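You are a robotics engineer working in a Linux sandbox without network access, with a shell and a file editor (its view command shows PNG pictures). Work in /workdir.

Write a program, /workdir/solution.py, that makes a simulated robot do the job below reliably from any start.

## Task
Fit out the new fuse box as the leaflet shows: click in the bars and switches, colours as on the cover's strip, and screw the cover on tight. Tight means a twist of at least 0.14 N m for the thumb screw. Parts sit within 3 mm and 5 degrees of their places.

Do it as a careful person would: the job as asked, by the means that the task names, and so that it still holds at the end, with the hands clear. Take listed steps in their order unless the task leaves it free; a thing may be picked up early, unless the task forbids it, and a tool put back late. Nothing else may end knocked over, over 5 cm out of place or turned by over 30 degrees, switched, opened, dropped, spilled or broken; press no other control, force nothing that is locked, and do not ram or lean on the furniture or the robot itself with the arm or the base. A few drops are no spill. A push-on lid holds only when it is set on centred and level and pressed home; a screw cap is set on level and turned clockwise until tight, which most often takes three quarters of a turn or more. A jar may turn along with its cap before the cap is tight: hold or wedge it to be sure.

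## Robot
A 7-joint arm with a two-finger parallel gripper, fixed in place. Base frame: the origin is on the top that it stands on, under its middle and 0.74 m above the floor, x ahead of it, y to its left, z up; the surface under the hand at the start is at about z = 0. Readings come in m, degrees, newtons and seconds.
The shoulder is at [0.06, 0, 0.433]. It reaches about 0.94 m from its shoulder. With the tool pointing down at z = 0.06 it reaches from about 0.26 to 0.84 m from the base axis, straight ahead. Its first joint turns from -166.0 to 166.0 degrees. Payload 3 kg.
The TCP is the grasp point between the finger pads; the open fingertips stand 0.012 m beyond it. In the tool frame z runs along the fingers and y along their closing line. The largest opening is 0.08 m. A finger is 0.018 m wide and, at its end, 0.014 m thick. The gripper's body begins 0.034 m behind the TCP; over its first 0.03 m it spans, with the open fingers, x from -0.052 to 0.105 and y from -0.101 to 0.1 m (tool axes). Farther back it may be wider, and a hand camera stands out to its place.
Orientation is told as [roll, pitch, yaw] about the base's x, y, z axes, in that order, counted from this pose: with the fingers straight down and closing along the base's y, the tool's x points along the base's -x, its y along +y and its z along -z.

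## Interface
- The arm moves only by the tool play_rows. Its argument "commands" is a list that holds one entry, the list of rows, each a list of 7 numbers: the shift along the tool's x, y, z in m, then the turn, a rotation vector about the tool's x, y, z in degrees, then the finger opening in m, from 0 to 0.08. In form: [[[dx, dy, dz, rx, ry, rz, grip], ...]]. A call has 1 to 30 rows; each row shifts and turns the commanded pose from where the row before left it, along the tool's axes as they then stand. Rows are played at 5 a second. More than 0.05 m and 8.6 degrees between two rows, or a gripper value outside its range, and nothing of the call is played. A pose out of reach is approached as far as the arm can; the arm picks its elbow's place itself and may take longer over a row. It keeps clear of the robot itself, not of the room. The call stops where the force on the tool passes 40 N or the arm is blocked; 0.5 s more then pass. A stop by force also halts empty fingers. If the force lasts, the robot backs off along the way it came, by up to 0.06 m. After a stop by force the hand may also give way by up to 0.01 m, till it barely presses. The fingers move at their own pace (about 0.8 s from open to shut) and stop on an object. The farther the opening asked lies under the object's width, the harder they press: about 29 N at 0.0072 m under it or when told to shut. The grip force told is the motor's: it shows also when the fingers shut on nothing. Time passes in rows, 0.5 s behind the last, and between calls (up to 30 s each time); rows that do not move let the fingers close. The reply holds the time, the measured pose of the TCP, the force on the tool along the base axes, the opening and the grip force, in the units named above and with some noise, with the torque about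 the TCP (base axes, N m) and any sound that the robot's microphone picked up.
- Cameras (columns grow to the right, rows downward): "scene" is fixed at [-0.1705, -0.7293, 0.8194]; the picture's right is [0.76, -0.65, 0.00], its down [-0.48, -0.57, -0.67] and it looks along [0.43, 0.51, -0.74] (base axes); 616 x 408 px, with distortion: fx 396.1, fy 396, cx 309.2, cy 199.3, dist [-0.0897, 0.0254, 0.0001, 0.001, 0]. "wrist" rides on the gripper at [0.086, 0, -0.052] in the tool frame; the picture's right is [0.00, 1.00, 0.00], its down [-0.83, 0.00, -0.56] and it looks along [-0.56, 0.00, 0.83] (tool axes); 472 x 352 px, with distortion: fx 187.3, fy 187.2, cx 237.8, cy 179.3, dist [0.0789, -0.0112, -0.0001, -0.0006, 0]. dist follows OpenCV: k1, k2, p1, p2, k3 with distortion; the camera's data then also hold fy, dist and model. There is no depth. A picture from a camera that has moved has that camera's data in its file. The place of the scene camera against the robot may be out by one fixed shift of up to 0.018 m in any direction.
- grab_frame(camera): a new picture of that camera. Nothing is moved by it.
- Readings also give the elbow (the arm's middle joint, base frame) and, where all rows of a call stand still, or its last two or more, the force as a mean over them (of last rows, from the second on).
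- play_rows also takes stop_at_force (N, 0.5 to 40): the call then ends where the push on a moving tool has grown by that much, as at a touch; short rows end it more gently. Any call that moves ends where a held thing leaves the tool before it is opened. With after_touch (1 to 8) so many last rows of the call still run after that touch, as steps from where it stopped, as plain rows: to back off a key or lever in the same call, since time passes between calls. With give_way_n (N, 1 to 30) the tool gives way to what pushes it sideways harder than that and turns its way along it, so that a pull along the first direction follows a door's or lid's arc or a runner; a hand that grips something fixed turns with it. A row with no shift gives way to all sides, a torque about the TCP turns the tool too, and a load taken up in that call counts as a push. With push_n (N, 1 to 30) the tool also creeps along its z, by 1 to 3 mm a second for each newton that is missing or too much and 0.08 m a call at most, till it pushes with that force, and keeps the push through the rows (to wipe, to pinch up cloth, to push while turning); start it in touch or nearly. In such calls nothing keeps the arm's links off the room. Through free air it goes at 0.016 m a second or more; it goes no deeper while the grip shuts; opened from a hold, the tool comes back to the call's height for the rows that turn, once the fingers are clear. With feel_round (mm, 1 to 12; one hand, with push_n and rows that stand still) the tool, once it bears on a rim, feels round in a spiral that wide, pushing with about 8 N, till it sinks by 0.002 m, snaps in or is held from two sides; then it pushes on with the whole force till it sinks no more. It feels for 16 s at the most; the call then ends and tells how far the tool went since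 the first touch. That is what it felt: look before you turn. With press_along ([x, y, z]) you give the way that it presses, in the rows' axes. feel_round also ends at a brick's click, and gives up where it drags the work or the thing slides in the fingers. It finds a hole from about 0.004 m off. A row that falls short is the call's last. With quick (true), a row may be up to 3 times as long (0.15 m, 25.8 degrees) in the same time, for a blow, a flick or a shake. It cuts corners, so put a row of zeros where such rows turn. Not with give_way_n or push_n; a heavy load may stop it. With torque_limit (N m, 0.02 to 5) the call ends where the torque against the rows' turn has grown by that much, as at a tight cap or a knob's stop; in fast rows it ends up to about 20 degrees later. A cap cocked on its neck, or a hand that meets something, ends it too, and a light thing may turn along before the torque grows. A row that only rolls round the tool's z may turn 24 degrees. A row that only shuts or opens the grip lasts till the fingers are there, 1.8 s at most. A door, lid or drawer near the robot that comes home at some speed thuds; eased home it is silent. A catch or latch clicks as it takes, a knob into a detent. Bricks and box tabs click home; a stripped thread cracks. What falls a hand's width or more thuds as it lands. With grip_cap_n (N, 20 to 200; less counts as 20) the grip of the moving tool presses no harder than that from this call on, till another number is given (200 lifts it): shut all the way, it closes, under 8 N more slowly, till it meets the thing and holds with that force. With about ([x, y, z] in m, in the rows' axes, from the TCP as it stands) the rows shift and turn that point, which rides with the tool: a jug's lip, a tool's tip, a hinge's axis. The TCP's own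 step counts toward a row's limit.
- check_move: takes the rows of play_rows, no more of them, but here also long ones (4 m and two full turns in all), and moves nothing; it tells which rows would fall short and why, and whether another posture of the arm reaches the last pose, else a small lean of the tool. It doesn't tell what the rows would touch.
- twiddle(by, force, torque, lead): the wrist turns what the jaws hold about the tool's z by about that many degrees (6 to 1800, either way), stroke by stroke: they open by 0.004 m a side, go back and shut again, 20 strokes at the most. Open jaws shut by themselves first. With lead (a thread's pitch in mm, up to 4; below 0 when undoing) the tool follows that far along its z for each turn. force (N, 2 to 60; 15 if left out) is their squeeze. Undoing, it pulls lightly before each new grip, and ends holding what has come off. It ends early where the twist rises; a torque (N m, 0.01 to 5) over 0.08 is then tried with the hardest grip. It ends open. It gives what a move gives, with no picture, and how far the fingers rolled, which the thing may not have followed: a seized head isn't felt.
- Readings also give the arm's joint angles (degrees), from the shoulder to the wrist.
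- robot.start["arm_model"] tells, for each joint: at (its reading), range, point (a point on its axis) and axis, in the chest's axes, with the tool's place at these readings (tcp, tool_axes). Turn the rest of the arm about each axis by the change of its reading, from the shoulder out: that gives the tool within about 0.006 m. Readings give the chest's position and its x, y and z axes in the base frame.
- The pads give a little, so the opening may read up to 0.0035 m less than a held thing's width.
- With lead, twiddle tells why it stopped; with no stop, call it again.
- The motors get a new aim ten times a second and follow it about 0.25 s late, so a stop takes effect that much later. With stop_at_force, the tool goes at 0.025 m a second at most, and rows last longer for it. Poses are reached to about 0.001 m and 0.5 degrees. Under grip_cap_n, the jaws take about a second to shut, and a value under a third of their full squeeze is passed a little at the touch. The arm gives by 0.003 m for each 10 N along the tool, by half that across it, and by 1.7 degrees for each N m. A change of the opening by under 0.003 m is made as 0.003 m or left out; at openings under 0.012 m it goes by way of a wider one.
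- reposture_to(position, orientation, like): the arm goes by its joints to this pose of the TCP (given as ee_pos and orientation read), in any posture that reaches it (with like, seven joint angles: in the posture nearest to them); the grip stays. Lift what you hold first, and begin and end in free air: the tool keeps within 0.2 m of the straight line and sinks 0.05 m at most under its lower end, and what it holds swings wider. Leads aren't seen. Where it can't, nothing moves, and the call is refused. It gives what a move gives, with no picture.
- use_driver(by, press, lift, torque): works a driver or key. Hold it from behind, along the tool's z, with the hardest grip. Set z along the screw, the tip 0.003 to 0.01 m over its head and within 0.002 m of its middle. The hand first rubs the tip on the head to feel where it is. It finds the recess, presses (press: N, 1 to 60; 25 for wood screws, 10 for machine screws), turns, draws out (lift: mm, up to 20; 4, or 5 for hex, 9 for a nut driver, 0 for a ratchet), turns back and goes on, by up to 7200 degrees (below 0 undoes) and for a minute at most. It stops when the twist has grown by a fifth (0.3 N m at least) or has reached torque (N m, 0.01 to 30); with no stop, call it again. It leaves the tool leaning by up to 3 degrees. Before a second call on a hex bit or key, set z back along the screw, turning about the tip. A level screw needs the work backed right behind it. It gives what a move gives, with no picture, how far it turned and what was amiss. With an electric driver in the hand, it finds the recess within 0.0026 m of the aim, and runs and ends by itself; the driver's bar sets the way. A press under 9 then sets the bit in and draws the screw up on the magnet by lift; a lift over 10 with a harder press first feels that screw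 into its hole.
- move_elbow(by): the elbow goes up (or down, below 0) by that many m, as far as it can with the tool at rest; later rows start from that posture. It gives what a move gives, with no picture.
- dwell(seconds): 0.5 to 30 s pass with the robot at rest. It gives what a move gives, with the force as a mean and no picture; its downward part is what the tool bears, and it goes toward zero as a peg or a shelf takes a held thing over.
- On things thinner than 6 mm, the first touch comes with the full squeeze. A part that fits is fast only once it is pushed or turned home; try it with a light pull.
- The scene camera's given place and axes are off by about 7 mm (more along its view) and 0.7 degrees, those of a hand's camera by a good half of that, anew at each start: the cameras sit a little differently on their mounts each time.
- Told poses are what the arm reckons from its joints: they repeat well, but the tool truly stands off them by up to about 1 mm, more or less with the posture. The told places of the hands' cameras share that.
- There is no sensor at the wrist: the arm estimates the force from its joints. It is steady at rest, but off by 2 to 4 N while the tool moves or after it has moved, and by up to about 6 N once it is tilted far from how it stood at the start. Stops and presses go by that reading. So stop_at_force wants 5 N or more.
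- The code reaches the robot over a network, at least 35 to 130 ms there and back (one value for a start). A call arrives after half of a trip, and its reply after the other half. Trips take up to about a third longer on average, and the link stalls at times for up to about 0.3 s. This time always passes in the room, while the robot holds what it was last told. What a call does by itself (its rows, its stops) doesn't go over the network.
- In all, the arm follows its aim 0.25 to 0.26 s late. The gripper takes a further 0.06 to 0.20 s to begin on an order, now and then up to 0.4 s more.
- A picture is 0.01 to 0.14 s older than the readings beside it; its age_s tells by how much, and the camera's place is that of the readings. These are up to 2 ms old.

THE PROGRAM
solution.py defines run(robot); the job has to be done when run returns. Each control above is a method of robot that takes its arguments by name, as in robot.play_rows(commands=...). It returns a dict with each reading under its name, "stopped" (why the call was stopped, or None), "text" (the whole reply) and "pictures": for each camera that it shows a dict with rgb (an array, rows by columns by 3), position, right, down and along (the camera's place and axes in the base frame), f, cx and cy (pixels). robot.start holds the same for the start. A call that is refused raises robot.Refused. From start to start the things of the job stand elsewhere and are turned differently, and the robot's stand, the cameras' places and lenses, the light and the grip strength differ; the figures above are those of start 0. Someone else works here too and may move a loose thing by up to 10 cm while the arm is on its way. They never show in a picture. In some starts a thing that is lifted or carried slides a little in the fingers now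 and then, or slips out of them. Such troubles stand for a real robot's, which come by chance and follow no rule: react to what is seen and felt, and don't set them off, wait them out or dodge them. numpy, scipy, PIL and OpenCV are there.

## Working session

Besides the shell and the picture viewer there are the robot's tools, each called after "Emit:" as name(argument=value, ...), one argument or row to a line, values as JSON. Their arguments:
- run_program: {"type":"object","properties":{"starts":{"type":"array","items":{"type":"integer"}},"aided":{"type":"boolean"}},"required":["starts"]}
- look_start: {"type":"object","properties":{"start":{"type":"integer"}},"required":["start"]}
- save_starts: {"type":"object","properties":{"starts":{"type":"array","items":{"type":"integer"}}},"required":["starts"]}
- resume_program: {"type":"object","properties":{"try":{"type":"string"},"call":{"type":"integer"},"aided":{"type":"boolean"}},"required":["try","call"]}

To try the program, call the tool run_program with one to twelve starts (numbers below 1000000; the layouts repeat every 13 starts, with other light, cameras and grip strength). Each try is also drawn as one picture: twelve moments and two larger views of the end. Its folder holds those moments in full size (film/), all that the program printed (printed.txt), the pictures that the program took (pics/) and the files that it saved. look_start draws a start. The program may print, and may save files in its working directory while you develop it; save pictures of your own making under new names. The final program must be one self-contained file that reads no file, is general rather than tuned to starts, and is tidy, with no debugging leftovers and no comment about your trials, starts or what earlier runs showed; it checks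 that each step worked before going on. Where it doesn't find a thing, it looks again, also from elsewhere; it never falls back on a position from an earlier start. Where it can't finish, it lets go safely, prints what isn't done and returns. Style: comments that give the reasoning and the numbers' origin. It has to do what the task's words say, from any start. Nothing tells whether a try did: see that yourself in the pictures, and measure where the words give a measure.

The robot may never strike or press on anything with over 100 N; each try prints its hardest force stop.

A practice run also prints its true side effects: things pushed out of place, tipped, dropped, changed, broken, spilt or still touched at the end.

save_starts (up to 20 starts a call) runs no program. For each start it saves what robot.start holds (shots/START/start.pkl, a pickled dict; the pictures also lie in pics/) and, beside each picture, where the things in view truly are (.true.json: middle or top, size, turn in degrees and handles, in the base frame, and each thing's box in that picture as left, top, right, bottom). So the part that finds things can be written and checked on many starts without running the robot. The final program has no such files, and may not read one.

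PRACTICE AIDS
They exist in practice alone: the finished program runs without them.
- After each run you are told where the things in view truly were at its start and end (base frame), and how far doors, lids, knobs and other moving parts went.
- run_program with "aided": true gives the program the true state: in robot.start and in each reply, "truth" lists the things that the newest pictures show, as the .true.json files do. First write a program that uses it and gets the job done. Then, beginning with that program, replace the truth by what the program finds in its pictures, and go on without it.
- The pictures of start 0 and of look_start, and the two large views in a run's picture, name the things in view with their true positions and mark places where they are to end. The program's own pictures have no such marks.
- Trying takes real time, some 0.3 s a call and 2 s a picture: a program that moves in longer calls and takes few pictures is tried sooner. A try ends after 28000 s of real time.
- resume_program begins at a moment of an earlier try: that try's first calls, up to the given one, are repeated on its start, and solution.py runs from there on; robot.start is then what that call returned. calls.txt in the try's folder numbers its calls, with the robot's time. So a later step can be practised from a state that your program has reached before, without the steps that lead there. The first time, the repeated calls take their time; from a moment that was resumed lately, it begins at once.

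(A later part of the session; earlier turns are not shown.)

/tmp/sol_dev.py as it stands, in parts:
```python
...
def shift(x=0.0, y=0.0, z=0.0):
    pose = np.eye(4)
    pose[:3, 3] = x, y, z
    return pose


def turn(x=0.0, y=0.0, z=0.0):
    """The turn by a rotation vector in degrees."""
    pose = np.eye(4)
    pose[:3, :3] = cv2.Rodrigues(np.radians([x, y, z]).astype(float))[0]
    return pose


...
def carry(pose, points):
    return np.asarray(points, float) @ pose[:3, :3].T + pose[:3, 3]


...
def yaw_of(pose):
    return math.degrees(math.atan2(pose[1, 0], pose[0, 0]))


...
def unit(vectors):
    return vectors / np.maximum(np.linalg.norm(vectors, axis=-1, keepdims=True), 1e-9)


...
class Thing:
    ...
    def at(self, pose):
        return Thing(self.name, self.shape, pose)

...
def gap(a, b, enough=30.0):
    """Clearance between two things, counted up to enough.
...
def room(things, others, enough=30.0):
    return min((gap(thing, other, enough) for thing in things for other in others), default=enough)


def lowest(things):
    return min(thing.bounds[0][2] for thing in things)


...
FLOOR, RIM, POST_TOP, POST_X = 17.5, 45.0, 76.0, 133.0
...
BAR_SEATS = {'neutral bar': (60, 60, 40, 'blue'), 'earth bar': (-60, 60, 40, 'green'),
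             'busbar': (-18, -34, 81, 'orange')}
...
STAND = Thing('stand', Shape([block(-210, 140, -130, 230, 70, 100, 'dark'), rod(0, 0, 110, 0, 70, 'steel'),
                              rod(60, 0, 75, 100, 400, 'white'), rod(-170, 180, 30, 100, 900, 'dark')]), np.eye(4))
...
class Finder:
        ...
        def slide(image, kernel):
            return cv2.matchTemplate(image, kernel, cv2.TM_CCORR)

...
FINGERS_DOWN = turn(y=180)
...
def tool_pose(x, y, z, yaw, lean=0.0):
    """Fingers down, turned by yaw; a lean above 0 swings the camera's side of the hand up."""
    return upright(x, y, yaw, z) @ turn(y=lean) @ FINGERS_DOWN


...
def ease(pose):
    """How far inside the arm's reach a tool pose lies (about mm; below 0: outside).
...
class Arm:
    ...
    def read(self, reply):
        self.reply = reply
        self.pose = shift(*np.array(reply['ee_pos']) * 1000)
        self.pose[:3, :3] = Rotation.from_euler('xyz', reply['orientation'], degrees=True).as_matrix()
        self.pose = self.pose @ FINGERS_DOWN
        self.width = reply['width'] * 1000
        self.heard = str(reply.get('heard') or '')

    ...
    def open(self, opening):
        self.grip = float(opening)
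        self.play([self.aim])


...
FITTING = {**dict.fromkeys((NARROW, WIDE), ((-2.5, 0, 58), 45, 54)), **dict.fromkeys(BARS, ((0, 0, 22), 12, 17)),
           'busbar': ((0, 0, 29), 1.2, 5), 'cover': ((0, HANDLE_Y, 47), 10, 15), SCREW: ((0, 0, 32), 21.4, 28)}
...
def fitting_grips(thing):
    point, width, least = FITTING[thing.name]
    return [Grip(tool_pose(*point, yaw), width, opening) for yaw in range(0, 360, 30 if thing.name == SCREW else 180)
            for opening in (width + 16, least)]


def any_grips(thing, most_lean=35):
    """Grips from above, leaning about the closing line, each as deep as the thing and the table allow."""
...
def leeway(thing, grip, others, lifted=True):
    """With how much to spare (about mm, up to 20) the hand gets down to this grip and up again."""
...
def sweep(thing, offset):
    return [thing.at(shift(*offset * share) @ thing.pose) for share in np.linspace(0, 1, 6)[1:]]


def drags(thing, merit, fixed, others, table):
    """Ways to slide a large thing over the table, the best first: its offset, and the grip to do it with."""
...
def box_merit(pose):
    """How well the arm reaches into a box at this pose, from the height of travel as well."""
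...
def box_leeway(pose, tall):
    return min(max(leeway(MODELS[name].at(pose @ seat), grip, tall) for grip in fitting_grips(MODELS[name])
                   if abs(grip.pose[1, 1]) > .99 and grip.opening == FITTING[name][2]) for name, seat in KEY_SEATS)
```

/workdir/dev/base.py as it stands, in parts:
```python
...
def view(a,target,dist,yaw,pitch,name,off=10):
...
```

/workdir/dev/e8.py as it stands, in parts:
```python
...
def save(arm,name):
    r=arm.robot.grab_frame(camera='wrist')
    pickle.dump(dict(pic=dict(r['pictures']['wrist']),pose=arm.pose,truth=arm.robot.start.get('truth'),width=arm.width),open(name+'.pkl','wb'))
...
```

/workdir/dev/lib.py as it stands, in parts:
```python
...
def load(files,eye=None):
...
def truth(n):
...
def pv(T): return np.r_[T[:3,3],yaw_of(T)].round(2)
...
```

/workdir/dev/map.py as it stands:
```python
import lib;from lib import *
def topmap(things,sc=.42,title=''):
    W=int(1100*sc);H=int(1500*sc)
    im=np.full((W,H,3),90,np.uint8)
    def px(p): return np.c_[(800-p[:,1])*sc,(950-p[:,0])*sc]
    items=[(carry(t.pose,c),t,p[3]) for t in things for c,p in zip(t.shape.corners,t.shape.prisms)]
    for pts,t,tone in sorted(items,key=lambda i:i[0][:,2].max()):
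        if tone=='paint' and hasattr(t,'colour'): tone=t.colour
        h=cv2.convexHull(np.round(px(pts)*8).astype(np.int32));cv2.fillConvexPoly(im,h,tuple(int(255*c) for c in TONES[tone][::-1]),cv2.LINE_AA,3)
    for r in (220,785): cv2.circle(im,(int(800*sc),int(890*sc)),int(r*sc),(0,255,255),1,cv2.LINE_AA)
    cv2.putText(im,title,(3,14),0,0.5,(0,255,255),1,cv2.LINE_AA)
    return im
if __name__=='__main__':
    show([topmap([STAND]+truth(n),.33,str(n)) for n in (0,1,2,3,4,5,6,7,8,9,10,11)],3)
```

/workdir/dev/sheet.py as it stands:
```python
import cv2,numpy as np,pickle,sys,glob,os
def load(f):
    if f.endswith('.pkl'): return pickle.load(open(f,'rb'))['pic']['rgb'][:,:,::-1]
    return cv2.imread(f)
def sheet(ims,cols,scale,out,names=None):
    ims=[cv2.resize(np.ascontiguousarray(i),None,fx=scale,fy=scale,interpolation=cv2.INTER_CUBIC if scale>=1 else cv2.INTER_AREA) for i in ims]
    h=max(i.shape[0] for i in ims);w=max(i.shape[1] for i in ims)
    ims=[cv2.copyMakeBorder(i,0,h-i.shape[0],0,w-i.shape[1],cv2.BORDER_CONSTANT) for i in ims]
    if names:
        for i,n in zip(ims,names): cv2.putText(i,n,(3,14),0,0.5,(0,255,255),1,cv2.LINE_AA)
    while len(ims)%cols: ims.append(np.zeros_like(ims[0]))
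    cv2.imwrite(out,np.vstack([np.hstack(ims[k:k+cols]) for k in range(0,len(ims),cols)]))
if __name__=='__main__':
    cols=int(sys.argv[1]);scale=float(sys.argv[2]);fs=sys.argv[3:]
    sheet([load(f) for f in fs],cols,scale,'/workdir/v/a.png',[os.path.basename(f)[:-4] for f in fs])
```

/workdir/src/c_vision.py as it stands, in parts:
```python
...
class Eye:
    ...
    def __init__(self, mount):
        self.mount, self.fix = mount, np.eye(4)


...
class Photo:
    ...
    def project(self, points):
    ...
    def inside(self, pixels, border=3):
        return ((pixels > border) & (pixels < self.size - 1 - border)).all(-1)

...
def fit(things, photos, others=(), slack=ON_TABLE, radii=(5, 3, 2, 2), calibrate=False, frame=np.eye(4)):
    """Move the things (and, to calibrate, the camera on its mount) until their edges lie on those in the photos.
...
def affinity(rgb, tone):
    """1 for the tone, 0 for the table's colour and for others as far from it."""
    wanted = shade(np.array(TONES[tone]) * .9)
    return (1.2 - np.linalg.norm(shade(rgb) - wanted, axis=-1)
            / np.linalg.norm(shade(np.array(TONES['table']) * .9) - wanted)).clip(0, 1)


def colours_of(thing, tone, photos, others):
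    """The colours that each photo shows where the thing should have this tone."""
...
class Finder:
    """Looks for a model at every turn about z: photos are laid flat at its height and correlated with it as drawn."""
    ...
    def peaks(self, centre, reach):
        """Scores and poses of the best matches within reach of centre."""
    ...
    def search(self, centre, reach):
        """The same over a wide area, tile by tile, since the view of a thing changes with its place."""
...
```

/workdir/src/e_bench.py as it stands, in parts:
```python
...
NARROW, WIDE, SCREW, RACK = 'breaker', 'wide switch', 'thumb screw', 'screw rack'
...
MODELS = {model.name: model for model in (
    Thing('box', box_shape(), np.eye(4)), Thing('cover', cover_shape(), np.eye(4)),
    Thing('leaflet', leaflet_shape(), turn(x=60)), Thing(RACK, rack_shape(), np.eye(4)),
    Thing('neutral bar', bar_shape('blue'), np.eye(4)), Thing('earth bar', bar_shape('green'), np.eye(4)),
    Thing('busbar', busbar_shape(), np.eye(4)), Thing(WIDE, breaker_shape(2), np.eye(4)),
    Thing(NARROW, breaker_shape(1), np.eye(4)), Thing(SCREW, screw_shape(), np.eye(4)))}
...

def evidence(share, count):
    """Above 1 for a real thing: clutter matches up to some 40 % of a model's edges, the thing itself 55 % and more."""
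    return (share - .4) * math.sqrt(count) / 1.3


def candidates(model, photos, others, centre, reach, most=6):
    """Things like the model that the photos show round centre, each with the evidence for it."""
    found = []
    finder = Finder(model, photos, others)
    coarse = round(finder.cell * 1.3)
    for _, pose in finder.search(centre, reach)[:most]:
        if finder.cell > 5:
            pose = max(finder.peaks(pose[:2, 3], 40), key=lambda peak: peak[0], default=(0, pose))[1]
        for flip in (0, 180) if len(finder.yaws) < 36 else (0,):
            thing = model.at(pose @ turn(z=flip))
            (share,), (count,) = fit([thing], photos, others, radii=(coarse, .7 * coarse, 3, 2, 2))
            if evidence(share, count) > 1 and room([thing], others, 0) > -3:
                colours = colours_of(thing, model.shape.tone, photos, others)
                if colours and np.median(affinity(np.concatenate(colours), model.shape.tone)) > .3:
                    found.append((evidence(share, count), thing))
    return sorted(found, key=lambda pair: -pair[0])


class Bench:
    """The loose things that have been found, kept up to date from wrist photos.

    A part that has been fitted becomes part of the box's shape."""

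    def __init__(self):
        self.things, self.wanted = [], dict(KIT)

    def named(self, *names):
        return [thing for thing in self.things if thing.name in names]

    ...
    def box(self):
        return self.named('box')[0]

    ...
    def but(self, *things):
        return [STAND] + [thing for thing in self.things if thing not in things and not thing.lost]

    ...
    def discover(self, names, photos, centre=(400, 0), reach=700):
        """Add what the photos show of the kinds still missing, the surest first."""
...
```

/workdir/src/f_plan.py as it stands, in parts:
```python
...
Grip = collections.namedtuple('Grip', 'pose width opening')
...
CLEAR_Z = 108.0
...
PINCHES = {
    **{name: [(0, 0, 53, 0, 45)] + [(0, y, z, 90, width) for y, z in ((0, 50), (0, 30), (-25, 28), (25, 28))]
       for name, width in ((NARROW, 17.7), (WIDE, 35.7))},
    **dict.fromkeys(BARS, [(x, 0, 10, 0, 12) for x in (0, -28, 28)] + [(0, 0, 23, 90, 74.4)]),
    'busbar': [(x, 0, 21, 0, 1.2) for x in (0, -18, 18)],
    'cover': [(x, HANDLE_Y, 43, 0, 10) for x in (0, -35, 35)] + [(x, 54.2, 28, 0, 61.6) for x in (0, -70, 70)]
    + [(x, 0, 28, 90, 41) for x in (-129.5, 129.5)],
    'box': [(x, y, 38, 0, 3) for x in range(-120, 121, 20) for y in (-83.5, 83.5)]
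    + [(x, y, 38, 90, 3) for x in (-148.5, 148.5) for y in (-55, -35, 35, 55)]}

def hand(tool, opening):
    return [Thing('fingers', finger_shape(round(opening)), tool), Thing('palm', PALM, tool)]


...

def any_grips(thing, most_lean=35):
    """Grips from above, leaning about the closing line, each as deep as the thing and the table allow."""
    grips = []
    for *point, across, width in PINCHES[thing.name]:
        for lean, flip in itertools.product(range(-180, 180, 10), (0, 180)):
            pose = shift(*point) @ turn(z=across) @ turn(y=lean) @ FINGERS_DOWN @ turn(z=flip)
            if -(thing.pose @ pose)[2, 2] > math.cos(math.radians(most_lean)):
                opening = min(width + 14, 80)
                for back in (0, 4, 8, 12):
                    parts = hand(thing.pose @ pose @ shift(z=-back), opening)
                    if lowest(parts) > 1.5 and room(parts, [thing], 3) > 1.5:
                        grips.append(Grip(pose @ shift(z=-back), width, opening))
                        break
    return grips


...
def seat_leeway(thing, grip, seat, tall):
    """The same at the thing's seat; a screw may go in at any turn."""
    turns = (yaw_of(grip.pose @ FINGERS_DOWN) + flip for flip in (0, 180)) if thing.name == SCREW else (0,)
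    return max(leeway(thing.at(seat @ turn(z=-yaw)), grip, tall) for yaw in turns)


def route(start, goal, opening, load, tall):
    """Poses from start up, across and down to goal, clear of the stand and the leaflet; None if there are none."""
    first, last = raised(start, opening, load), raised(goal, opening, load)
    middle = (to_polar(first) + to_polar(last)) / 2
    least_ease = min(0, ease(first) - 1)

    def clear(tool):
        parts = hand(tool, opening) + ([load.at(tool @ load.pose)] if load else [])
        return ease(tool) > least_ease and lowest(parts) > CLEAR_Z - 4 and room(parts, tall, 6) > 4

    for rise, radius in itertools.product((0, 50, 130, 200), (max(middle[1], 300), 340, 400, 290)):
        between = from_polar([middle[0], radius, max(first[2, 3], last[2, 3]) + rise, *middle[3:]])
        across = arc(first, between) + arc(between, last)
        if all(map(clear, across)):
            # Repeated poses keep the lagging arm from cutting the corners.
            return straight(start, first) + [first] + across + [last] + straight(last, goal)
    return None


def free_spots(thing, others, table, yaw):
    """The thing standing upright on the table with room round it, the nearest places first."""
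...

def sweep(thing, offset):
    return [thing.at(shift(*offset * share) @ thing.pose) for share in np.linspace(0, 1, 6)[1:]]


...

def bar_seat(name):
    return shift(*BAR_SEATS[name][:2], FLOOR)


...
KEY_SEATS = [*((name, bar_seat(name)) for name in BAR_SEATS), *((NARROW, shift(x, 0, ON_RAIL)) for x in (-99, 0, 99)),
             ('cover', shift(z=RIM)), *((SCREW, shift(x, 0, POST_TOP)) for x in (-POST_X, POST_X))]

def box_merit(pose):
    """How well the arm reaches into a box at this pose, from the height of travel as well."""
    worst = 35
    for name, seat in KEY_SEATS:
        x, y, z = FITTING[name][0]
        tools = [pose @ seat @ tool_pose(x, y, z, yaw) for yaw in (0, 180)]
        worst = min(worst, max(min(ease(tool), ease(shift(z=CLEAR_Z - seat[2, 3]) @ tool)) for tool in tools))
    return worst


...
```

View /workdir/v/a.png

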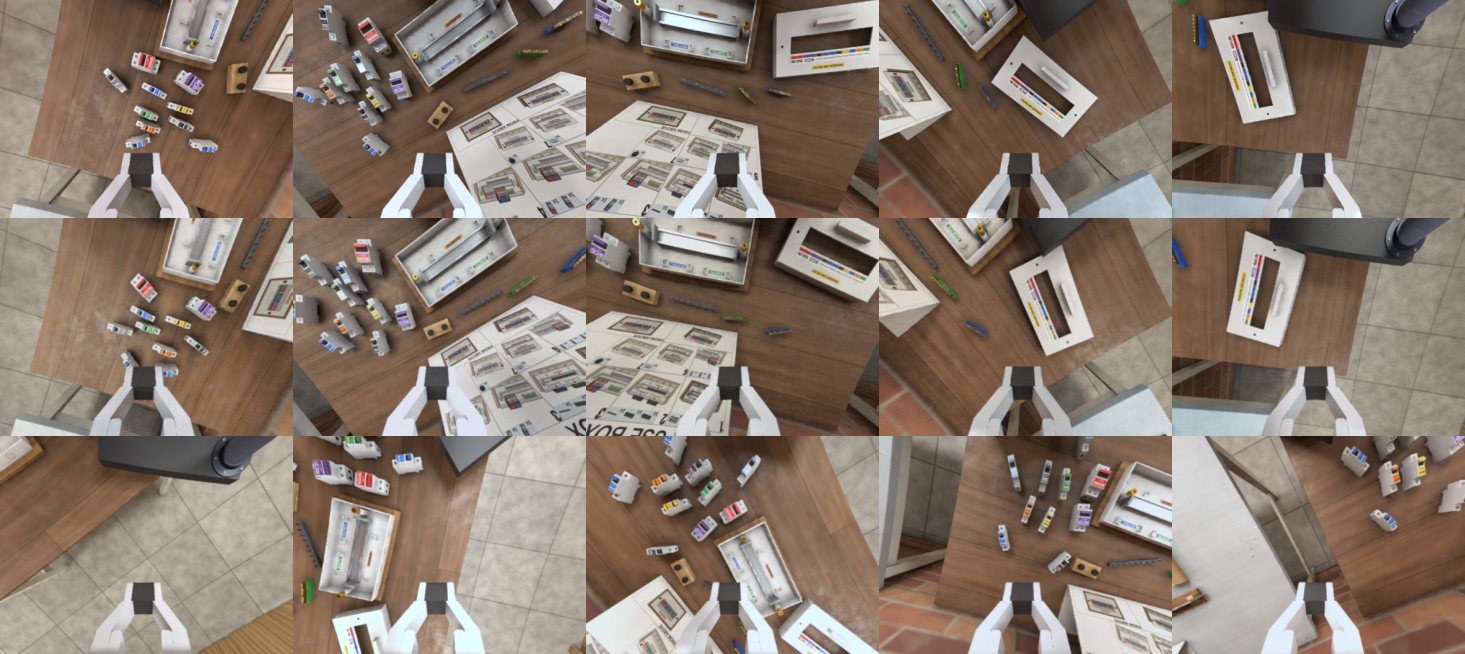

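```bash
cd /workdir; python - <<'E'
s=open('src/e_bench.py').read()
a=s.index("def candidates(");b=s.index("class Bench:")
s=s[:a]+'''def in_view(thing, photos):
    """The share of a thing that lies within at least one of the photos."""
    points = carry(thing.pose, thing.shape.points[::7])
    return np.any([photo.inside(photo.project(points), 12) for photo in photos], 0).mean()


def candidates(model, photos, others, centre, reach, most=6):
    """Things like the model that the photos show round centre, each with the evidence for it."""
    found, eye = [], photos[0].eye
    finder, fix = Finder(model, photos, others), eye.fix
    coarse = round(finder.cell * 1.3)
    # One long edge, such as the table's, fits any model whose other edges are out of view.
    poses = [pose for _, pose in finder.search(centre, reach) if in_view(model.at(pose), photos) > .65]
    for pose in poses[:most]:
        if finder.cell > 5:
            pose = max(finder.peaks(pose[:2, 3], 40), key=lambda peak: peak[0], default=(0, pose))[1]
        for flip in (0, 180) if len(finder.yaws) < 36 else (0,):
            thing = model.at(pose @ turn(z=flip))
            (share,), (count,) = fit([thing], photos, others, radii=(coarse, .7 * coarse, 4, 3, 2, 2), calibrate=not eye.calibrated)
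            if evidence(share, count) > 1 and room([thing], others, 0) > -3 and in_view(thing, photos) > .6:
                colours = colours_of(thing, model.shape.tone, photos, others)
                if colours and np.median(affinity(np.concatenate(colours), model.shape.tone)) > .3:
                    found.append((evidence(share, count), thing))
            eye.fix = fix
    return sorted(found, key=lambda pair: -pair[0])


'''+s[b:]
open('src/e_bench.py','w').write(s)
s=open('src/c_vision.py').read()
s=s.replace("self.mount, self.fix = mount, np.eye(4)","self.mount, self.fix, self.calibrated = mount, np.eye(4), False")
open('src/c_vision.py','w').write(s)
E
cd dev; cat > t10.py <<'E'
import lib;from lib import *
L={}
for n in map(int,sys.argv[1:]):
    ph=load(sorted(glob.glob(f'/workdir/runs/010_start{n}/ring*.pkl')));t0=time.time()
    b=Bench();b.discover(['box','cover'],ph);fit(b.things,ph,[STAND],radii=(8,5,3,2,2,2),calibrate=True);ph[0].eye.calibrated=True
    b.discover(['leaflet'],ph,b.box.middle,450)
    print(n,[(t.name,pv(t.pose).round()) for t in b.things],round(time.time()-t0),flush=True)
    if b.named('leaflet'): np.save(f'leaf{n%13}.npy',b.named('leaflet')[0].pose)
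E
export OMP_NUM_THREADS=1 OPENBLAS_NUM_THREADS=1; (python t10.py 13 14 15 16 17 18 & python t10.py 19 20 21 22 23 24; wait) | sed 's/array//g'
```

```text
19 [('cover', ([222., 187.,  -0., -83.])), ('box', ([ 288., -174.,    0.,  -92.])), ('leaflet', ([505., -95.,   1., -89.]))] 23
13 [('cover', ([203., 333.,  -0., -80.])), ('box', ([284., -73.,   0., -92.]))] 24
14 [('cover', ([180., 331.,  -0., -69.])), ('box', ([232., -77.,   0., -91.]))] 20
20 [('cover', ([190., 345.,  -0., -76.])), ('box', ([248., -48.,   0., -81.]))] 21
15 [('box', ([ 539.,  208.,   -0., -140.])), ('cover', ([ 806., -176.,    0.,  -44.]))] 18
21 [('cover', ([215., 324.,  -0., -73.])), ('box', ([248., -53.,   0., -86.]))] 21
16 [('cover', ([238., 233.,  -1., -75.])), ('box', ([ 252., -147.,    1.,  -86.]))] 20
22 [('cover', ([ 188.,  342.,   -0., -101.])), ('box', ([260., -59.,   0., -86.]))] 20
17 [('cover', ([198., 318.,  -0., -72.])), ('box', ([267., -59.,   0., -99.])), ('leaflet', ([153., 602.,   0., 179.]))] 20
23 [('cover', ([179., 337.,  -0., -65.])), ('box', ([272., -37.,   0., -95.])), ('leaflet', ([ 503., -108.,    2.,  -86.]))] 21
18 [('cover', ([ 242.,  253.,   -0., -108.])), ('box', ([ 258., -158.,    0., -103.])), ('leaflet', ([ 502., -253.,    2.,  -84.]))] 20
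24 [('cover', ([-22., 280.,  -0.,  -7.])), ('box', ([336., 255.,  -0.,   6.]))] 19
```

```bash
cd /workdir; python - <<'E'
s=open('src/e_bench.py').read()
a=s.index("def evidence(");b=s.index("def in_view(")
s=s[:a]+'''def evidence(thing, share, count):
    """Above 1 for a real thing. Clutter matches up to half of a model's edges; the dull busbar itself little more."""
    return (share - (.35 if thing.name == 'busbar' else .48)) * math.sqrt(min(count, 100))


'''+s[b:]
s=s.replace("evidence(share, count)","evidence(thing, share, count)")
open('src/e_bench.py','w').write(s)
E
cd dev; cat > t10.py <<'E'
import lib;from lib import *
L={}
for n in map(int,sys.argv[1:]):
    ph=load(sorted(glob.glob(f'/workdir/runs/010_start{n}/*[0-9].pkl')));t0=time.time()
    b=Bench();b.discover(['box'],ph);fit(b.things,ph,[STAND],radii=(8,5,3,2,2,2),calibrate=True);ph[0].eye.calibrated=True;t1=time.time()
    b.discover(['leaflet','cover'],ph,b.box.middle,450)
    print(n,[(t.name,pv(t.pose).round(),fit([t],ph,b.but(t))[0].round(2)) for t in b.things],round(t1-t0),round(time.time()-t1),flush=True)
    if b.named('leaflet'): np.save(f'leaf{n%13}.npy',b.named('leaflet')[0].pose)
E
export OMP_NUM_THREADS=1 OPENBLAS_NUM_THREADS=1; (python t10.py 13 14 15 16 17 18 & python t10.py 19 20 21 22 23 24; wait) | sed 's/array//g'
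```

```text
13 [('box', ([283., -74.,   0., -92.]), ([0.92])), ('cover', ([205., 332.,  -0., -81.]), ([0.98])), ('leaflet', ([ 511., -106.,    2.,  -89.]), ([0.99]))] 12 16
19 [('box', ([ 289., -171.,    2.,  -92.]), ([0.9])), ('leaflet', ([505., -90.,   3., -89.]), ([0.99])), ('cover', ([219., 189.,   1., -82.]), ([0.96]))] 12 16
14 [('box', ([232., -77.,  -0., -91.]), ([0.96])), ('cover', ([179., 331.,   0., -69.]), ([0.98])), ('leaflet', ([531., -56.,   2., -87.]), ([0.97]))] 11 16
20 [('box', ([248., -47.,  -1., -80.]), ([0.88])), ('cover', ([187., 345.,  -1., -76.]), ([0.98])), ('leaflet', ([518., -32.,   1., -80.]), ([0.96]))] 11 16
15 [('box', ([ 537.,  214.,    1., -140.]), ([0.91])), ('cover', ([ 741.,  525.,    0., -114.]), ([0.92]))] 12 17
21 [('box', ([250., -49.,   1., -85.]), ([0.83])), ('cover', ([208., 327.,   1., -72.]), ([0.96])), ('leaflet', ([511.,  -7.,   3., -89.]), ([0.9]))] 13 17
16 [('box', ([ 253., -145.,    1.,  -85.]), ([0.87])), ('leaflet', ([ 537., -151.,    2.,  -91.]), ([1.])), ('cover', ([236., 234.,  -1., -75.]), ([0.97]))] 14 17
22 [('box', ([261., -56.,  -0., -85.]), ([0.91])), ('cover', ([ 184.,  344.,   -1., -100.]), ([0.98])), ('leaflet', ([503., -86.,   2., -86.]), ([0.96]))] 12 19
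17 [('box', ([267., -59.,   0., -99.]), ([0.89])), ('leaflet', ([533., -62.,   2., -89.]), ([0.98])), ('cover', ([198., 318.,  -0., -72.]), ([0.97]))] 13 19
23 [('box', ([272., -39.,   1., -95.]), ([0.88])), ('cover', ([181., 336.,   1., -66.]), ([0.98])), ('leaflet', ([ 502., -111.,    3.,  -86.]), ([0.99]))] 13 18
24 [('box', ([339., 252.,   1.,   5.]), ([0.92])), ('leaflet', ([343., 528.,   1.,  -5.]), ([1.])), ('cover', ([-20., 281.,   0.,  -8.]), ([1.]))] 14 17
18 [('box', ([ 258., -158.,    0., -103.]), ([0.91])), ('cover', ([ 242.,  253.,   -0., -108.]), ([0.99])), ('leaflet', ([ 502., -253.,    3.,  -84.]), ([0.96]))] 14 18/tmp/sol_dev.py:601: RuntimeWarning: invalid value encountered in scalar divide
  drawn[..., 0] -= (drawn[..., 0] * rim).sum() / rim.sum()
/tmp/sol_dev.py:601: RuntimeWarning: invalid value encountered in scalar divide
  drawn[..., 0] -= (drawn[..., 0] * rim).sum() / rim.sum()
```

```bash
cd /workdir; python - <<'E'
s=open('src/e_bench.py').read()
s=s.replace('''    """The share of a thing that lies within at least one of the photos."""
    points = carry(thing.pose, thing.shape.points[::7])
    return np.any([photo.inside(photo.project(points), 12) for photo in photos], 0).mean()''','''    """The share of a thing (of the leaflet: of its lower half) that lies within at least one of the photos."""
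    points = carry(thing.pose, thing.shape.points[::7])
    return np.any([photo.inside(photo.project(points[points[:, 2] < 140]), 12) for photo in photos], 0).mean()''')
open('src/e_bench.py','w').write(s)
s=open('src/c_vision.py').read()
s=s.replace("(drawn[..., 0] * rim).sum() / rim.sum()","(drawn[..., 0] * rim).sum() / max(rim.sum(), 1)")
open('src/c_vision.py','w').write(s)
E
cd dev; export OMP_NUM_THREADS=1 OPENBLAS_NUM_THREADS=1; python t10.py 15 | sed 's/array//g'; cp leaf11.npy leaf12.npy
cat > t12.py <<'E'
import lib;from lib import *
from map import topmap
ims=[]
for n in map(int,sys.argv[1:]):
    b=Bench();b.things=truth(n)+[MODELS['leaflet'].at(np.load(f'leaf{n}.npy'))];t0=time.time()
    table=cv2.convexHull(np.float32(np.concatenate([(lambda v:v[v[:,2]<20,:2])(carry(t.pose,t.shape.vertices)) for t in b.things])))
    box=b.box;small=b.named(*BAR_SEATS,NARROW,WIDE)
    print(n,'merit',round(box_merit(box.pose)),end=' ')
    for off,g in drags(box,box_merit,b.but(box,*small),b.but(box,*small),table):
        if box_leeway(shift(*off)@box.pose,b.tall)>3: break
    new=shift(*off)@box.pose
    print('drag',off,'merit',round(box_merit(new)),'leeway',round(box_leeway(new,b.tall)),'grip',pv(g.pose).round(),'in way',[(t.name,round(max([leeway(t,g,b.but(t)) for g in any_grips(t)]+[-99]))) for t in small if room(sweep(box,off),[t])<8],round(time.time()-t0))
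    box.pose=new
    print('    ',[(t.name[:3],round(max(leeway(t,g,b.but(t)) for g in fitting_grips(t)))) for t in b.named(*FITTING) if max(leeway(t,g,b.but(t)) for g in fitting_grips(t))<15],flush=True)
    cv2.imwrite(f'/tmp/m{n}.png',topmap([STAND]+b.things,.33,str(n)))
E
(python t12.py 0 1 2 3 4 5 12 >/tmp/o1 & python t12.py 6 7 8 9 10 11 >/tmp/o2; wait); cat /tmp/o1 /tmp/o2; python sheet.py 3 1 /tmp/m{0,1,2,3,5,6,7,9,11}.png
```

```text
15 [('box', ([ 537.,  214.,    1., -140.]), ([0.91])), ('leaflet', ([ 781.,   30.,    2., -132.]), ([0.97])), ('cover', ([ 741.,  525.,    0., -114.]), ([0.92]))] 14 17
0 merit -47 drag [   0 -220    0] merit 35 leeway 20 grip [148.  35.  46. -90.] in way [('wide switch', 20), ('wide switch', 20), ('breaker', 20), ('breaker', 20), ('breaker', 20), ('breaker', 20)] 5
     [('cov', -19), ('ear', -40), ('bre', 4)]
1 merit -80 drag [  60 -220    0] merit 35 leeway 20 grip [148.  35.  46. -90.] in way [('busbar', 20), ('wide switch', 20), ('wide switch', 20), ('breaker', 20), ('breaker', 20), ('breaker', 20), ('breaker', 20), ('breaker', 20)] 5
     [('cov', -26), ('bus', 10), ('bre', 4), ('bre', 4), ('bre', 4), ('bre', 4)]
2 merit 35 drag [0 0 0] merit 35 leeway 20 grip [60. 84. 38.  0.] in way [] 3
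     [('cov', -119), ('neu', -136), ('bre', -43), ('bre', -24), ('bre', -42), ('bre', 14), ('thu', 5)]
3 merit -53 drag [  20 -180    0] merit 35 leeway 17 grip [148.  35.  46. -90.] in way [('wide switch', 20), ('wide switch', 20), ('breaker', 20), ('breaker', 20), ('breaker', 20), ('breaker', 20)] 5
     [('cov', -58), ('neu', -22), ('bre', 4), ('bre', 4)]
4 merit -64 drag [  40 -160    0] merit 35 leeway 6 grip [148.  55.  46. -90.] in way [('busbar', 20), ('wide switch', 20), ('wide switch', 20), ('breaker', 20), ('breaker', 20), ('breaker', 20)] 5
     [('cov', -18), ('ear', -2), ('wid', 4), ('bre', 12)]
5 merit -29 drag [   0 -140    0] merit 35 leeway 18 grip [148.  35.  46. -90.] in way [('wide switch', 20), ('wide switch', 20), ('breaker', 20)] 4
     [('cov', -25), ('bus', -7), ('wid', 3), ('bre', 4)]
12 merit 35 drag [0 0 0] merit 35 leeway 17 grip [148.  55.  46. -90.] in way [] 3
     [('cov', -27), ('bre', -143)]
6 merit -7 drag [   0 -120    0] merit 35 leeway 20 grip [148.  35.  46. -90.] in way [('wide switch', 20), ('breaker', 20)] 4
     [('cov', -27), ('neu', -6), ('wid', 13), ('bre', -10)]
7 merit -76 drag [ 0 40  0] merit -82 leeway -82 grip [126.  84.  48. 180.] in way [] 18
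     [('cov', -25), ('bus', -7), ('neu', -28), ('bre', 14), ('thu', 7)]
8 merit -75 drag [  40 -220    0] merit 16 leeway 8 grip [148.  35.  46. -90.] in way [('wide switch', 20), ('wide switch', 20), ('breaker', 20), ('breaker', 20), ('breaker', 20), ('breaker', 20), ('breaker', 20)] 6
     [('cov', -10), ('bre', -25), ('bre', 12)]
9 merit -67 drag [-20  20   0] merit -84 leeway -84 grip [-116.   84.   45.  180.] in way [] 35
     [('cov', -12), ('bus', 5), ('ear', -29)]
10 merit -65 drag [   0 -220    0] merit 16 leeway 13 grip [148.  35.  46. -90.] in way [('wide switch', 20), ('wide switch', 20), ('breaker', 20), ('breaker', 20), ('breaker', 20)] 4
     [('cov', -20), ('bus', -7), ('ear', 11), ('bre', 4), ('bre', -9), ('bre', 4)]
11 merit 35 drag [0 0 0] merit 35 leeway 17 grip [148.  55.  46. -90.] in way [] 3
     [('cov', -26), ('bre', -130), ('bre', -46), ('bre', -36)]
```

View /workdir/v/a.png

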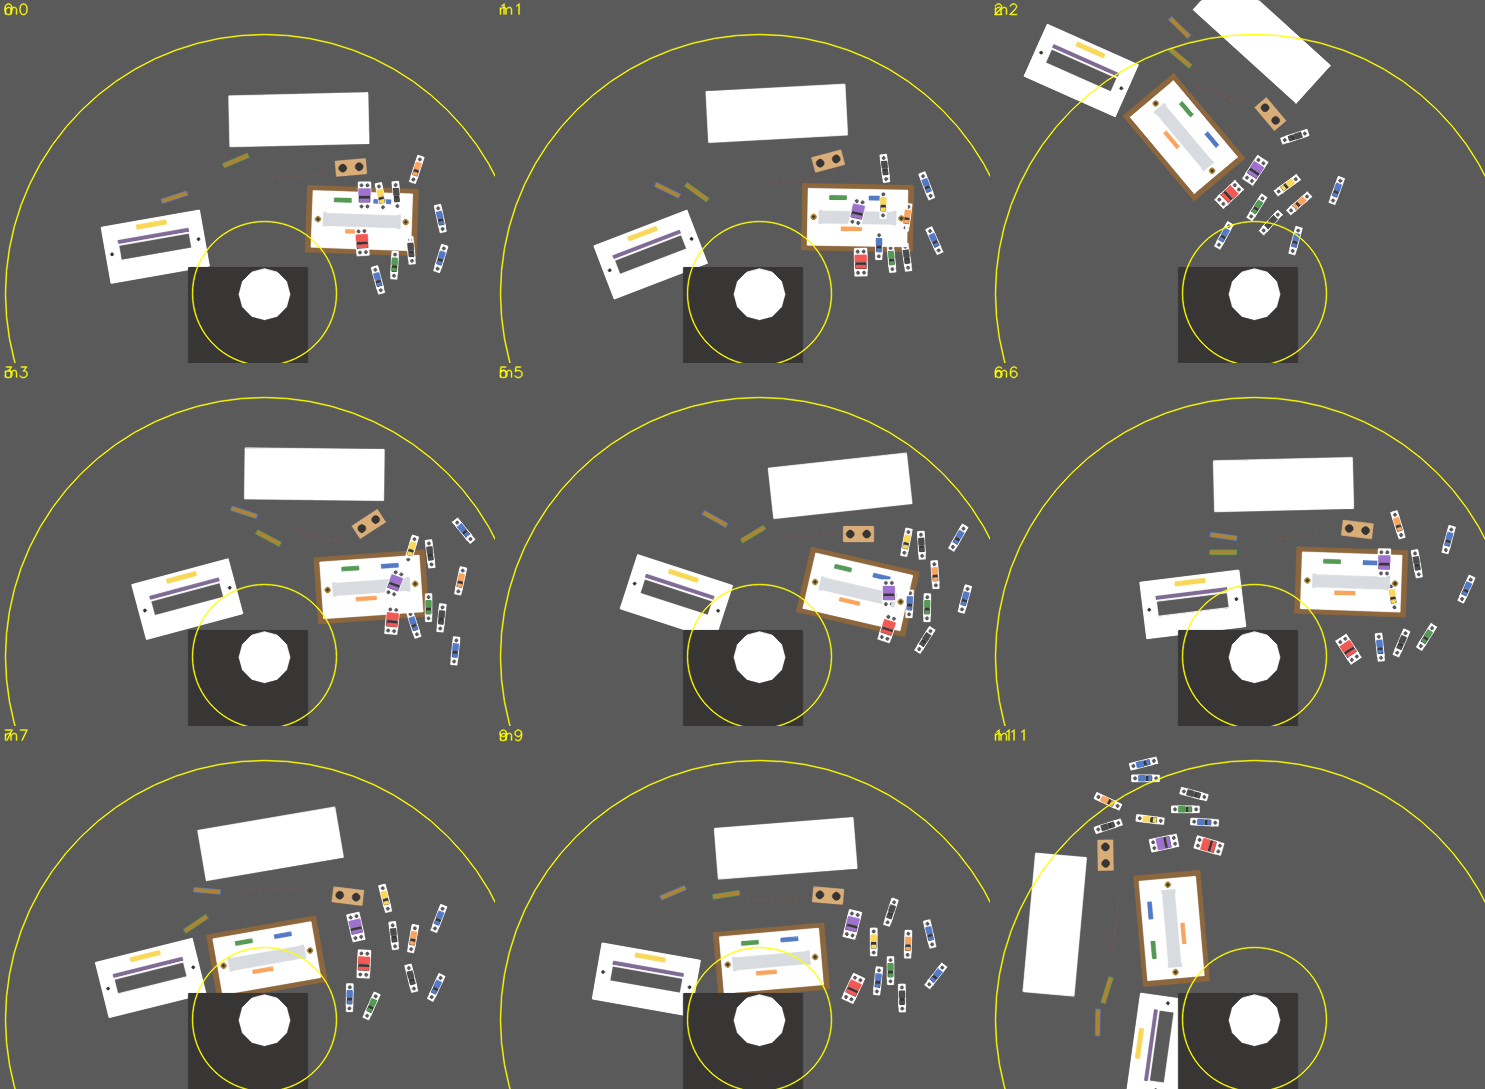

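```bash
cd /workdir; python - <<'E'
s=open('src/f_plan.py').read()
a=s.index("def sweep(");b=s.index("def bar_seat(")
s=s[:a]+'''def sweep(thing, legs):
    """The thing at steps along a slide."""
    ends = np.cumsum(legs, 0)
    return [thing.at(shift(*end - leg * share) @ thing.pose) for leg, end in zip(legs, ends) for share in (.75, .5, .25, 0)]


def drag_grips(thing, leg, others):
    """Grips to slide a thing by. A pull through its middle, from the leading side, doesn't turn it."""
    def awkwardness(grip):
        tool = thing.pose @ grip.pose
        lever = tool[:3, 3] - thing.middle
        return abs(np.cross(lever, unit(leg))[2]) - .3 * lever @ unit(leg) + 100 * (1 + tool[2, 2]) - min(ease(tool), 60) / 4

    for grip in sorted(any_grips(thing), key=awkwardness):
        if all(leeway(moved, grip, others, False) > 2 for moved in (thing, *sweep(thing, [leg])[::-2])):
            yield grip


def slides(thing, merit, fixed, loose, table):
    """Ways to slide a large thing over the table, the best first: one or two legs, and the parts in their way."""
    step = 20 * thing.pose[:3, :2] * [[1], [1], [0]]
    # Keep 25 mm from what has to stay and 12 mm from other parts, or at least come no nearer.
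    margins = {other: min(25 if other in fixed else 12, gap(thing, other) - 1) for other in fixed + loose}

    @functools.cache
    def meets(cell):
        moved = thing.at(shift(*step @ cell) @ thing.pose)
        return {other for other, margin in margins.items() if gap(moved, other, margin + 1) < margin}

    ways = []
    for goal in itertools.product(range(-11, 12), repeat=2):
        if cv2.pointPolygonTest(table, tuple(map(float, (thing.middle + step @ goal)[:2])), True) > 30 and meets(goal).isdisjoint(fixed):
            worth = merit(shift(*step @ goal) @ thing.pose)
            for via in {(0, 0), (goal[0], 0), (0, goal[1])}:
                cells = np.r_[np.linspace((0, 0), via, 12), np.linspace(via, goal, 12)].round().astype(int)
                met = set().union(*(meets(tuple(cell)) for cell in cells))
                legs = [step @ leg for leg in (via, np.subtract(goal, via)) if np.any(leg)]
                if legs and met.isdisjoint(fixed):
                    bother = sum(6 if other.name in (NARROW, WIDE) else 2 for other in met)
                    ways.append((worth - bother - sum(2 + .03 * np.linalg.norm(leg) for leg in legs), legs, met))
    for _, legs, met in sorted(ways, key=lambda way: -way[0])[:25]:
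        starts = [thing, sweep(thing, legs)[3]]
        if all(next(drag_grips(start, leg, [o for o in fixed + loose if o not in met]), None) for start, leg in zip(starts, legs)):
            yield legs, sorted(met, key=lambda other: -other.shape.radius)


'''+s[b:]
a=s.index("def box_merit(")
s=s[:a]+'''def box_merit(pose, tall):
    """How well the arm reaches all over a box at this pose, from the height of travel as well."""
    worst = 35
    for name, seat in KEY_SEATS:
        point, _, opening = FITTING[name]
        tool = max((pose @ seat @ tool_pose(*point, yaw) for yaw in (0, 180)), key=ease)
        worst = min(worst, ease(tool), ease(shift(z=CLEAR_Z - seat[2, 3]) @ tool))
        if worst > 0:
            worst = min(worst, 4 * (room(hand(tool, opening), tall, 14) - 4))
    return worst


'''
s=s.replace("""    + [(x, y, 38, 90, 3) for x in (-148.5, 148.5) for y in (-55, -35, 35, 55)]}""","""    + [(x, 0, 69, across, 15) for x in (-POST_X, POST_X) for across in (0, 90)]}""")
s=s.replace("for x in range(-120, 121, 20) for y in (-83.5, 83.5)]","for x in range(-120, 121, 30) for y in (-83.5, 83.5)]")
s=s.replace('''def any_grips(thing, most_lean=35):
    """Grips from above, leaning about the closing line, each as deep as the thing and the table allow."""
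    grips = []
    for *point, across, width in PINCHES[thing.name]:
        for lean, flip in itertools.product(range(-180, 180, 10), (0, 180)):
            pose = shift(*point) @ turn(z=across) @ turn(y=lean) @ FINGERS_DOWN @ turn(z=flip)
            if -(thing.pose @ pose)[2, 2] > math.cos(math.radians(most_lean)):
                opening = min(width + 14, 80)
                for back in (0, 4, 8, 12):
                    parts = hand(thing.pose @ pose @ shift(z=-back), opening)
                    if lowest(parts) > 1.5 and room(parts, [thing], 3) > 1.5:
                        grips.append(Grip(pose @ shift(z=-back), width, opening))
                        break
    return grips
''','''def pinches(thing):
    """All grips from above, leaning about the closing line by up to 35 degrees."""
    grips = [Grip(shift(*point) @ turn(z=across) @ turn(y=lean) @ FINGERS_DOWN @ turn(z=flip), width, min(width + 14, 80))
             for *point, across, width in PINCHES[thing.name] for lean in range(-180, 180, 10) for flip in (0, 180)]
    return [grip for grip in grips if (thing.pose @ grip.pose)[2, 2] < -.82]


def backed_off(thing, grips):
    """The grips, each drawn back along the fingers as far as the thing itself and the table require."""
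    for grip in grips:
        for back in (0, 4, 8, 12):
            parts = hand(thing.pose @ grip.pose @ shift(z=-back), grip.opening)
            if lowest(parts) > 1.5 and room(parts, [thing], 3) > 1.5:
                yield grip._replace(pose=grip.pose @ shift(z=-back))
                break
''')
s=s.replace("for grip in sorted(any_grips(thing), key=awkwardness):","for grip in backed_off(thing, sorted(pinches(thing), key=awkwardness)):")
s=s.replace('''def route(''','''def direct_grips(thing, seat, others, tall):
    """The grips that both take a part from where it lies and fit it, the roomiest first, each with its leeway."""
    rated = [(leeway(thing, grip, others), grip) for grip in fitting_grips(thing) if thing.pose[2, 2] > .96]
    rated = [(min(spare, 10 + seat_leeway(thing, grip, seat, tall)), grip) for spare, grip in rated if spare > 3]
    return sorted((pair for pair in rated if pair[0] > 3), key=lambda pair: -pair[0] - ease(thing.pose @ pair[1].pose) / 1000
                  - pair[1].opening / 10)


def route(''')
open('src/f_plan.py','w').write(s)
E
cd dev; cat > t12.py <<'E'
import lib;from lib import *
from map import topmap
for n in map(int,sys.argv[1:]):
    b=Bench();b.things=truth(n)+[MODELS['leaflet'].at(np.load(f'leaf{n}.npy'))];t0=time.time()
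    table=cv2.convexHull(np.float32(np.concatenate([(lambda v:v[v[:,2]<20,:2])(carry(t.pose,t.shape.vertices)) for t in b.things])))
    box=b.box;small=b.named(*BAR_SEATS,NARROW,WIDE,'cover');m=box_merit(box.pose,b.tall)
    print(n,'merit',round(m),end=' ')
    if m<15:
        legs,met=next(slides(box,lambda p:box_merit(p,b.tall),b.but(box,*small),small,table))
        path=sweep(box,legs);new=path[-1].pose
        print([l.round() for l in legs],'merit',round(box_merit(new,b.tall)),pv(new).round(),[t.name for t in met],round(time.time()-t0),[pv(next(drag_grips(s,l,b.but(box,*met))).pose).round() for s,l in zip((box,path[3]),legs)])
        for t in met:
            t0=time.time()
            if t.name=='cover':
                def merit(p):
                    c=t.at(p)
                    return -99 if room([c],path,13)<12 else max([s for s,_ in direct_grips(c,new@shift(z=RIM),b.but(t,box,*small),b.tall)]+[-50])
                rest=b.named(*BAR_SEATS,NARROW,WIDE)
                l2,m2=next(slides(t,merit,b.but(t,*rest),rest,table));t.pose=sweep(t,l2)[-1].pose;print('    cover',[l.round() for l in l2],[x.name for x in m2],merit(t.pose),round(time.time()-t0))
            else:
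                for p in free_spots(t,b.but(t)+path,table,yaw_of(new)):
                    if any(s>12 for s,_ in direct_grips(p,new@bar_seat('earth bar'),b.but(t)+path[-1:],b.tall)): t.pose=p.pose;print('    ',t.name,pv(p.pose).round(),round(time.time()-t0));break
                else: print('    no spot',t.name)
        box.pose=new
    print(flush=True)
    cv2.imwrite(f'/tmp/m{n}.png',topmap([STAND]+b.things,.33,str(n)))
E
export OMP_NUM_THREADS=1 OPENBLAS_NUM_THREADS=1;(python t12.py 0 1 2 3 4 5 12 >/tmp/o1 2>&1 & python t12.py 6 7 8 9 10 11 >/tmp/o2 2>&1; wait); cat /tmp/o1 /tmp/o2 | sed 's/array//g' | grep .; python sheet.py 3 1 /tmp/m{0,1,3,5,6,7,8,9,10}.png
```

```text
0 merit -47 [([  6., 180.,   0.]), ([80., -3.,  0.])] merit 35 [369. 102.   0. -92.] ['cover', 'busbar', 'neutral bar', 'earth bar'] 2 [([-133.,    0.,   69.,  -90.]), ([-34.,  84.,  45.,   0.])]
    cover [([-21., 118.,   0.])] [] 20 1
    no spot busbar
     neutral bar [324. 333.   0. -92.] 0
    no spot earth bar
1 merit -80 [([124., 218.,   0.])] merit 35 [356. 141.   0. -91.] ['cover', 'busbar', 'neutral bar', 'earth bar'] 2 [([-120.,   84.,   46.,    0.])]
    cover [([ -6., 126.,   0.])] [] 20 1
    no spot busbar
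    no spot neutral bar
    no spot earth bar
2 merit 35 
3 merit -53 [([124., 229.,   0.])] merit 35 [377.  85.   0. -86.] ['cover', 'busbar', 'earth bar', 'neutral bar'] 2 [([-120.,   84.,   46.,    0.])]
    cover [([-5., 19.,  0.])] [] -99 1
     busbar [  97. -282.    0.  -86.] 3
     earth bar [ 451. -192.    0.  -86.] 1
     neutral bar [ 409. -328.    0.  -56.] 2
4 merit -64 [([ 94., 208.,   0.])] merit 35 [361. 149.   0. -99.] ['cover', 'busbar', 'neutral bar'] 2 [([-133.,    0.,   69.,  -90.])]
    cover [([-56., 108.,   0.])] [] 20 1
     busbar [ 498. -324.    0.  -99.] 2
     neutral bar [ 433. -103.    0.  -99.] 2
5 merit -29 [([  16., -106.,    0.])] merit 35 [ 274. -264.    0. -103.] ['busbar', 'wide switch', 'wide switch'] 2 [([120.,  84.,  46., 180.])]
     busbar [461.  55.   0. -43.] 2
     wide switch [ 433. -392.    0. -103.] 3
     wide switch [ 209. -569.    0. -103.] 2
12 merit 35 
6 merit -7 [([  -4., -120.,    0.])] merit 35 [ 284. -293.    0.  -92.] ['wide switch', 'breaker'] 2 [([133.,   0.,  69., 180.])]
     wide switch [ 436. -513.    0.  -62.] 2
     breaker [ 243. -509.    0.  -92.] 1
7 merit -76 [([ 80., 237.,   0.])] merit 35 [328. 190.   0. -80.] ['cover', 'busbar', 'neutral bar', 'earth bar'] 2 [([-120.,   84.,   46.,    0.])]
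    cover [([-5., 19.,  0.])] [] -99 1
    no spot busbar
     neutral bar [ 452. -156.    0.  -50.] 1
    no spot earth bar
8 merit -75 [([ 98., 211.,   0.])] merit 35 [349. 164.   0. -84.] ['cover', 'busbar', 'earth bar', 'neutral bar'] 2 [([-120.,   84.,   46.,    0.])]
    cover [([-6., 19.,  0.])] [] -99 1
     busbar [ 450. -311.    0.  -54.] 2
    no spot earth bar
    no spot neutral bar
9 merit -67 [([-19., 219.,   0.]), ([100.,   9.,   0.])] merit 35 [340. 172.   0. -85.] ['cover', 'busbar', 'neutral bar', 'earth bar'] 2 [([-133.,    0.,   69.,  -90.]), ([ 0., 84., 38.,  0.])]
    cover [([ 3., 20.,  0.])] [] -99 1
    no spot busbar
    no spot neutral bar
     earth bar [ 320.  401.    0. -115.] 2
10 merit -65 [([ 77., 194.,   0.])] merit 35 [348. 156.   0. -95.] ['cover', 'busbar', 'earth bar', 'neutral bar'] 2 [([-133.,    0.,   69.,  -90.])]
    cover [([-77.,  75.,   0.])] [] 11.2830810546875 1
     busbar [227. 441.   0. -65.] 3
     earth bar [299. 396.   0. -95.] 1
    no spot neutral bar
11 merit 35 
```

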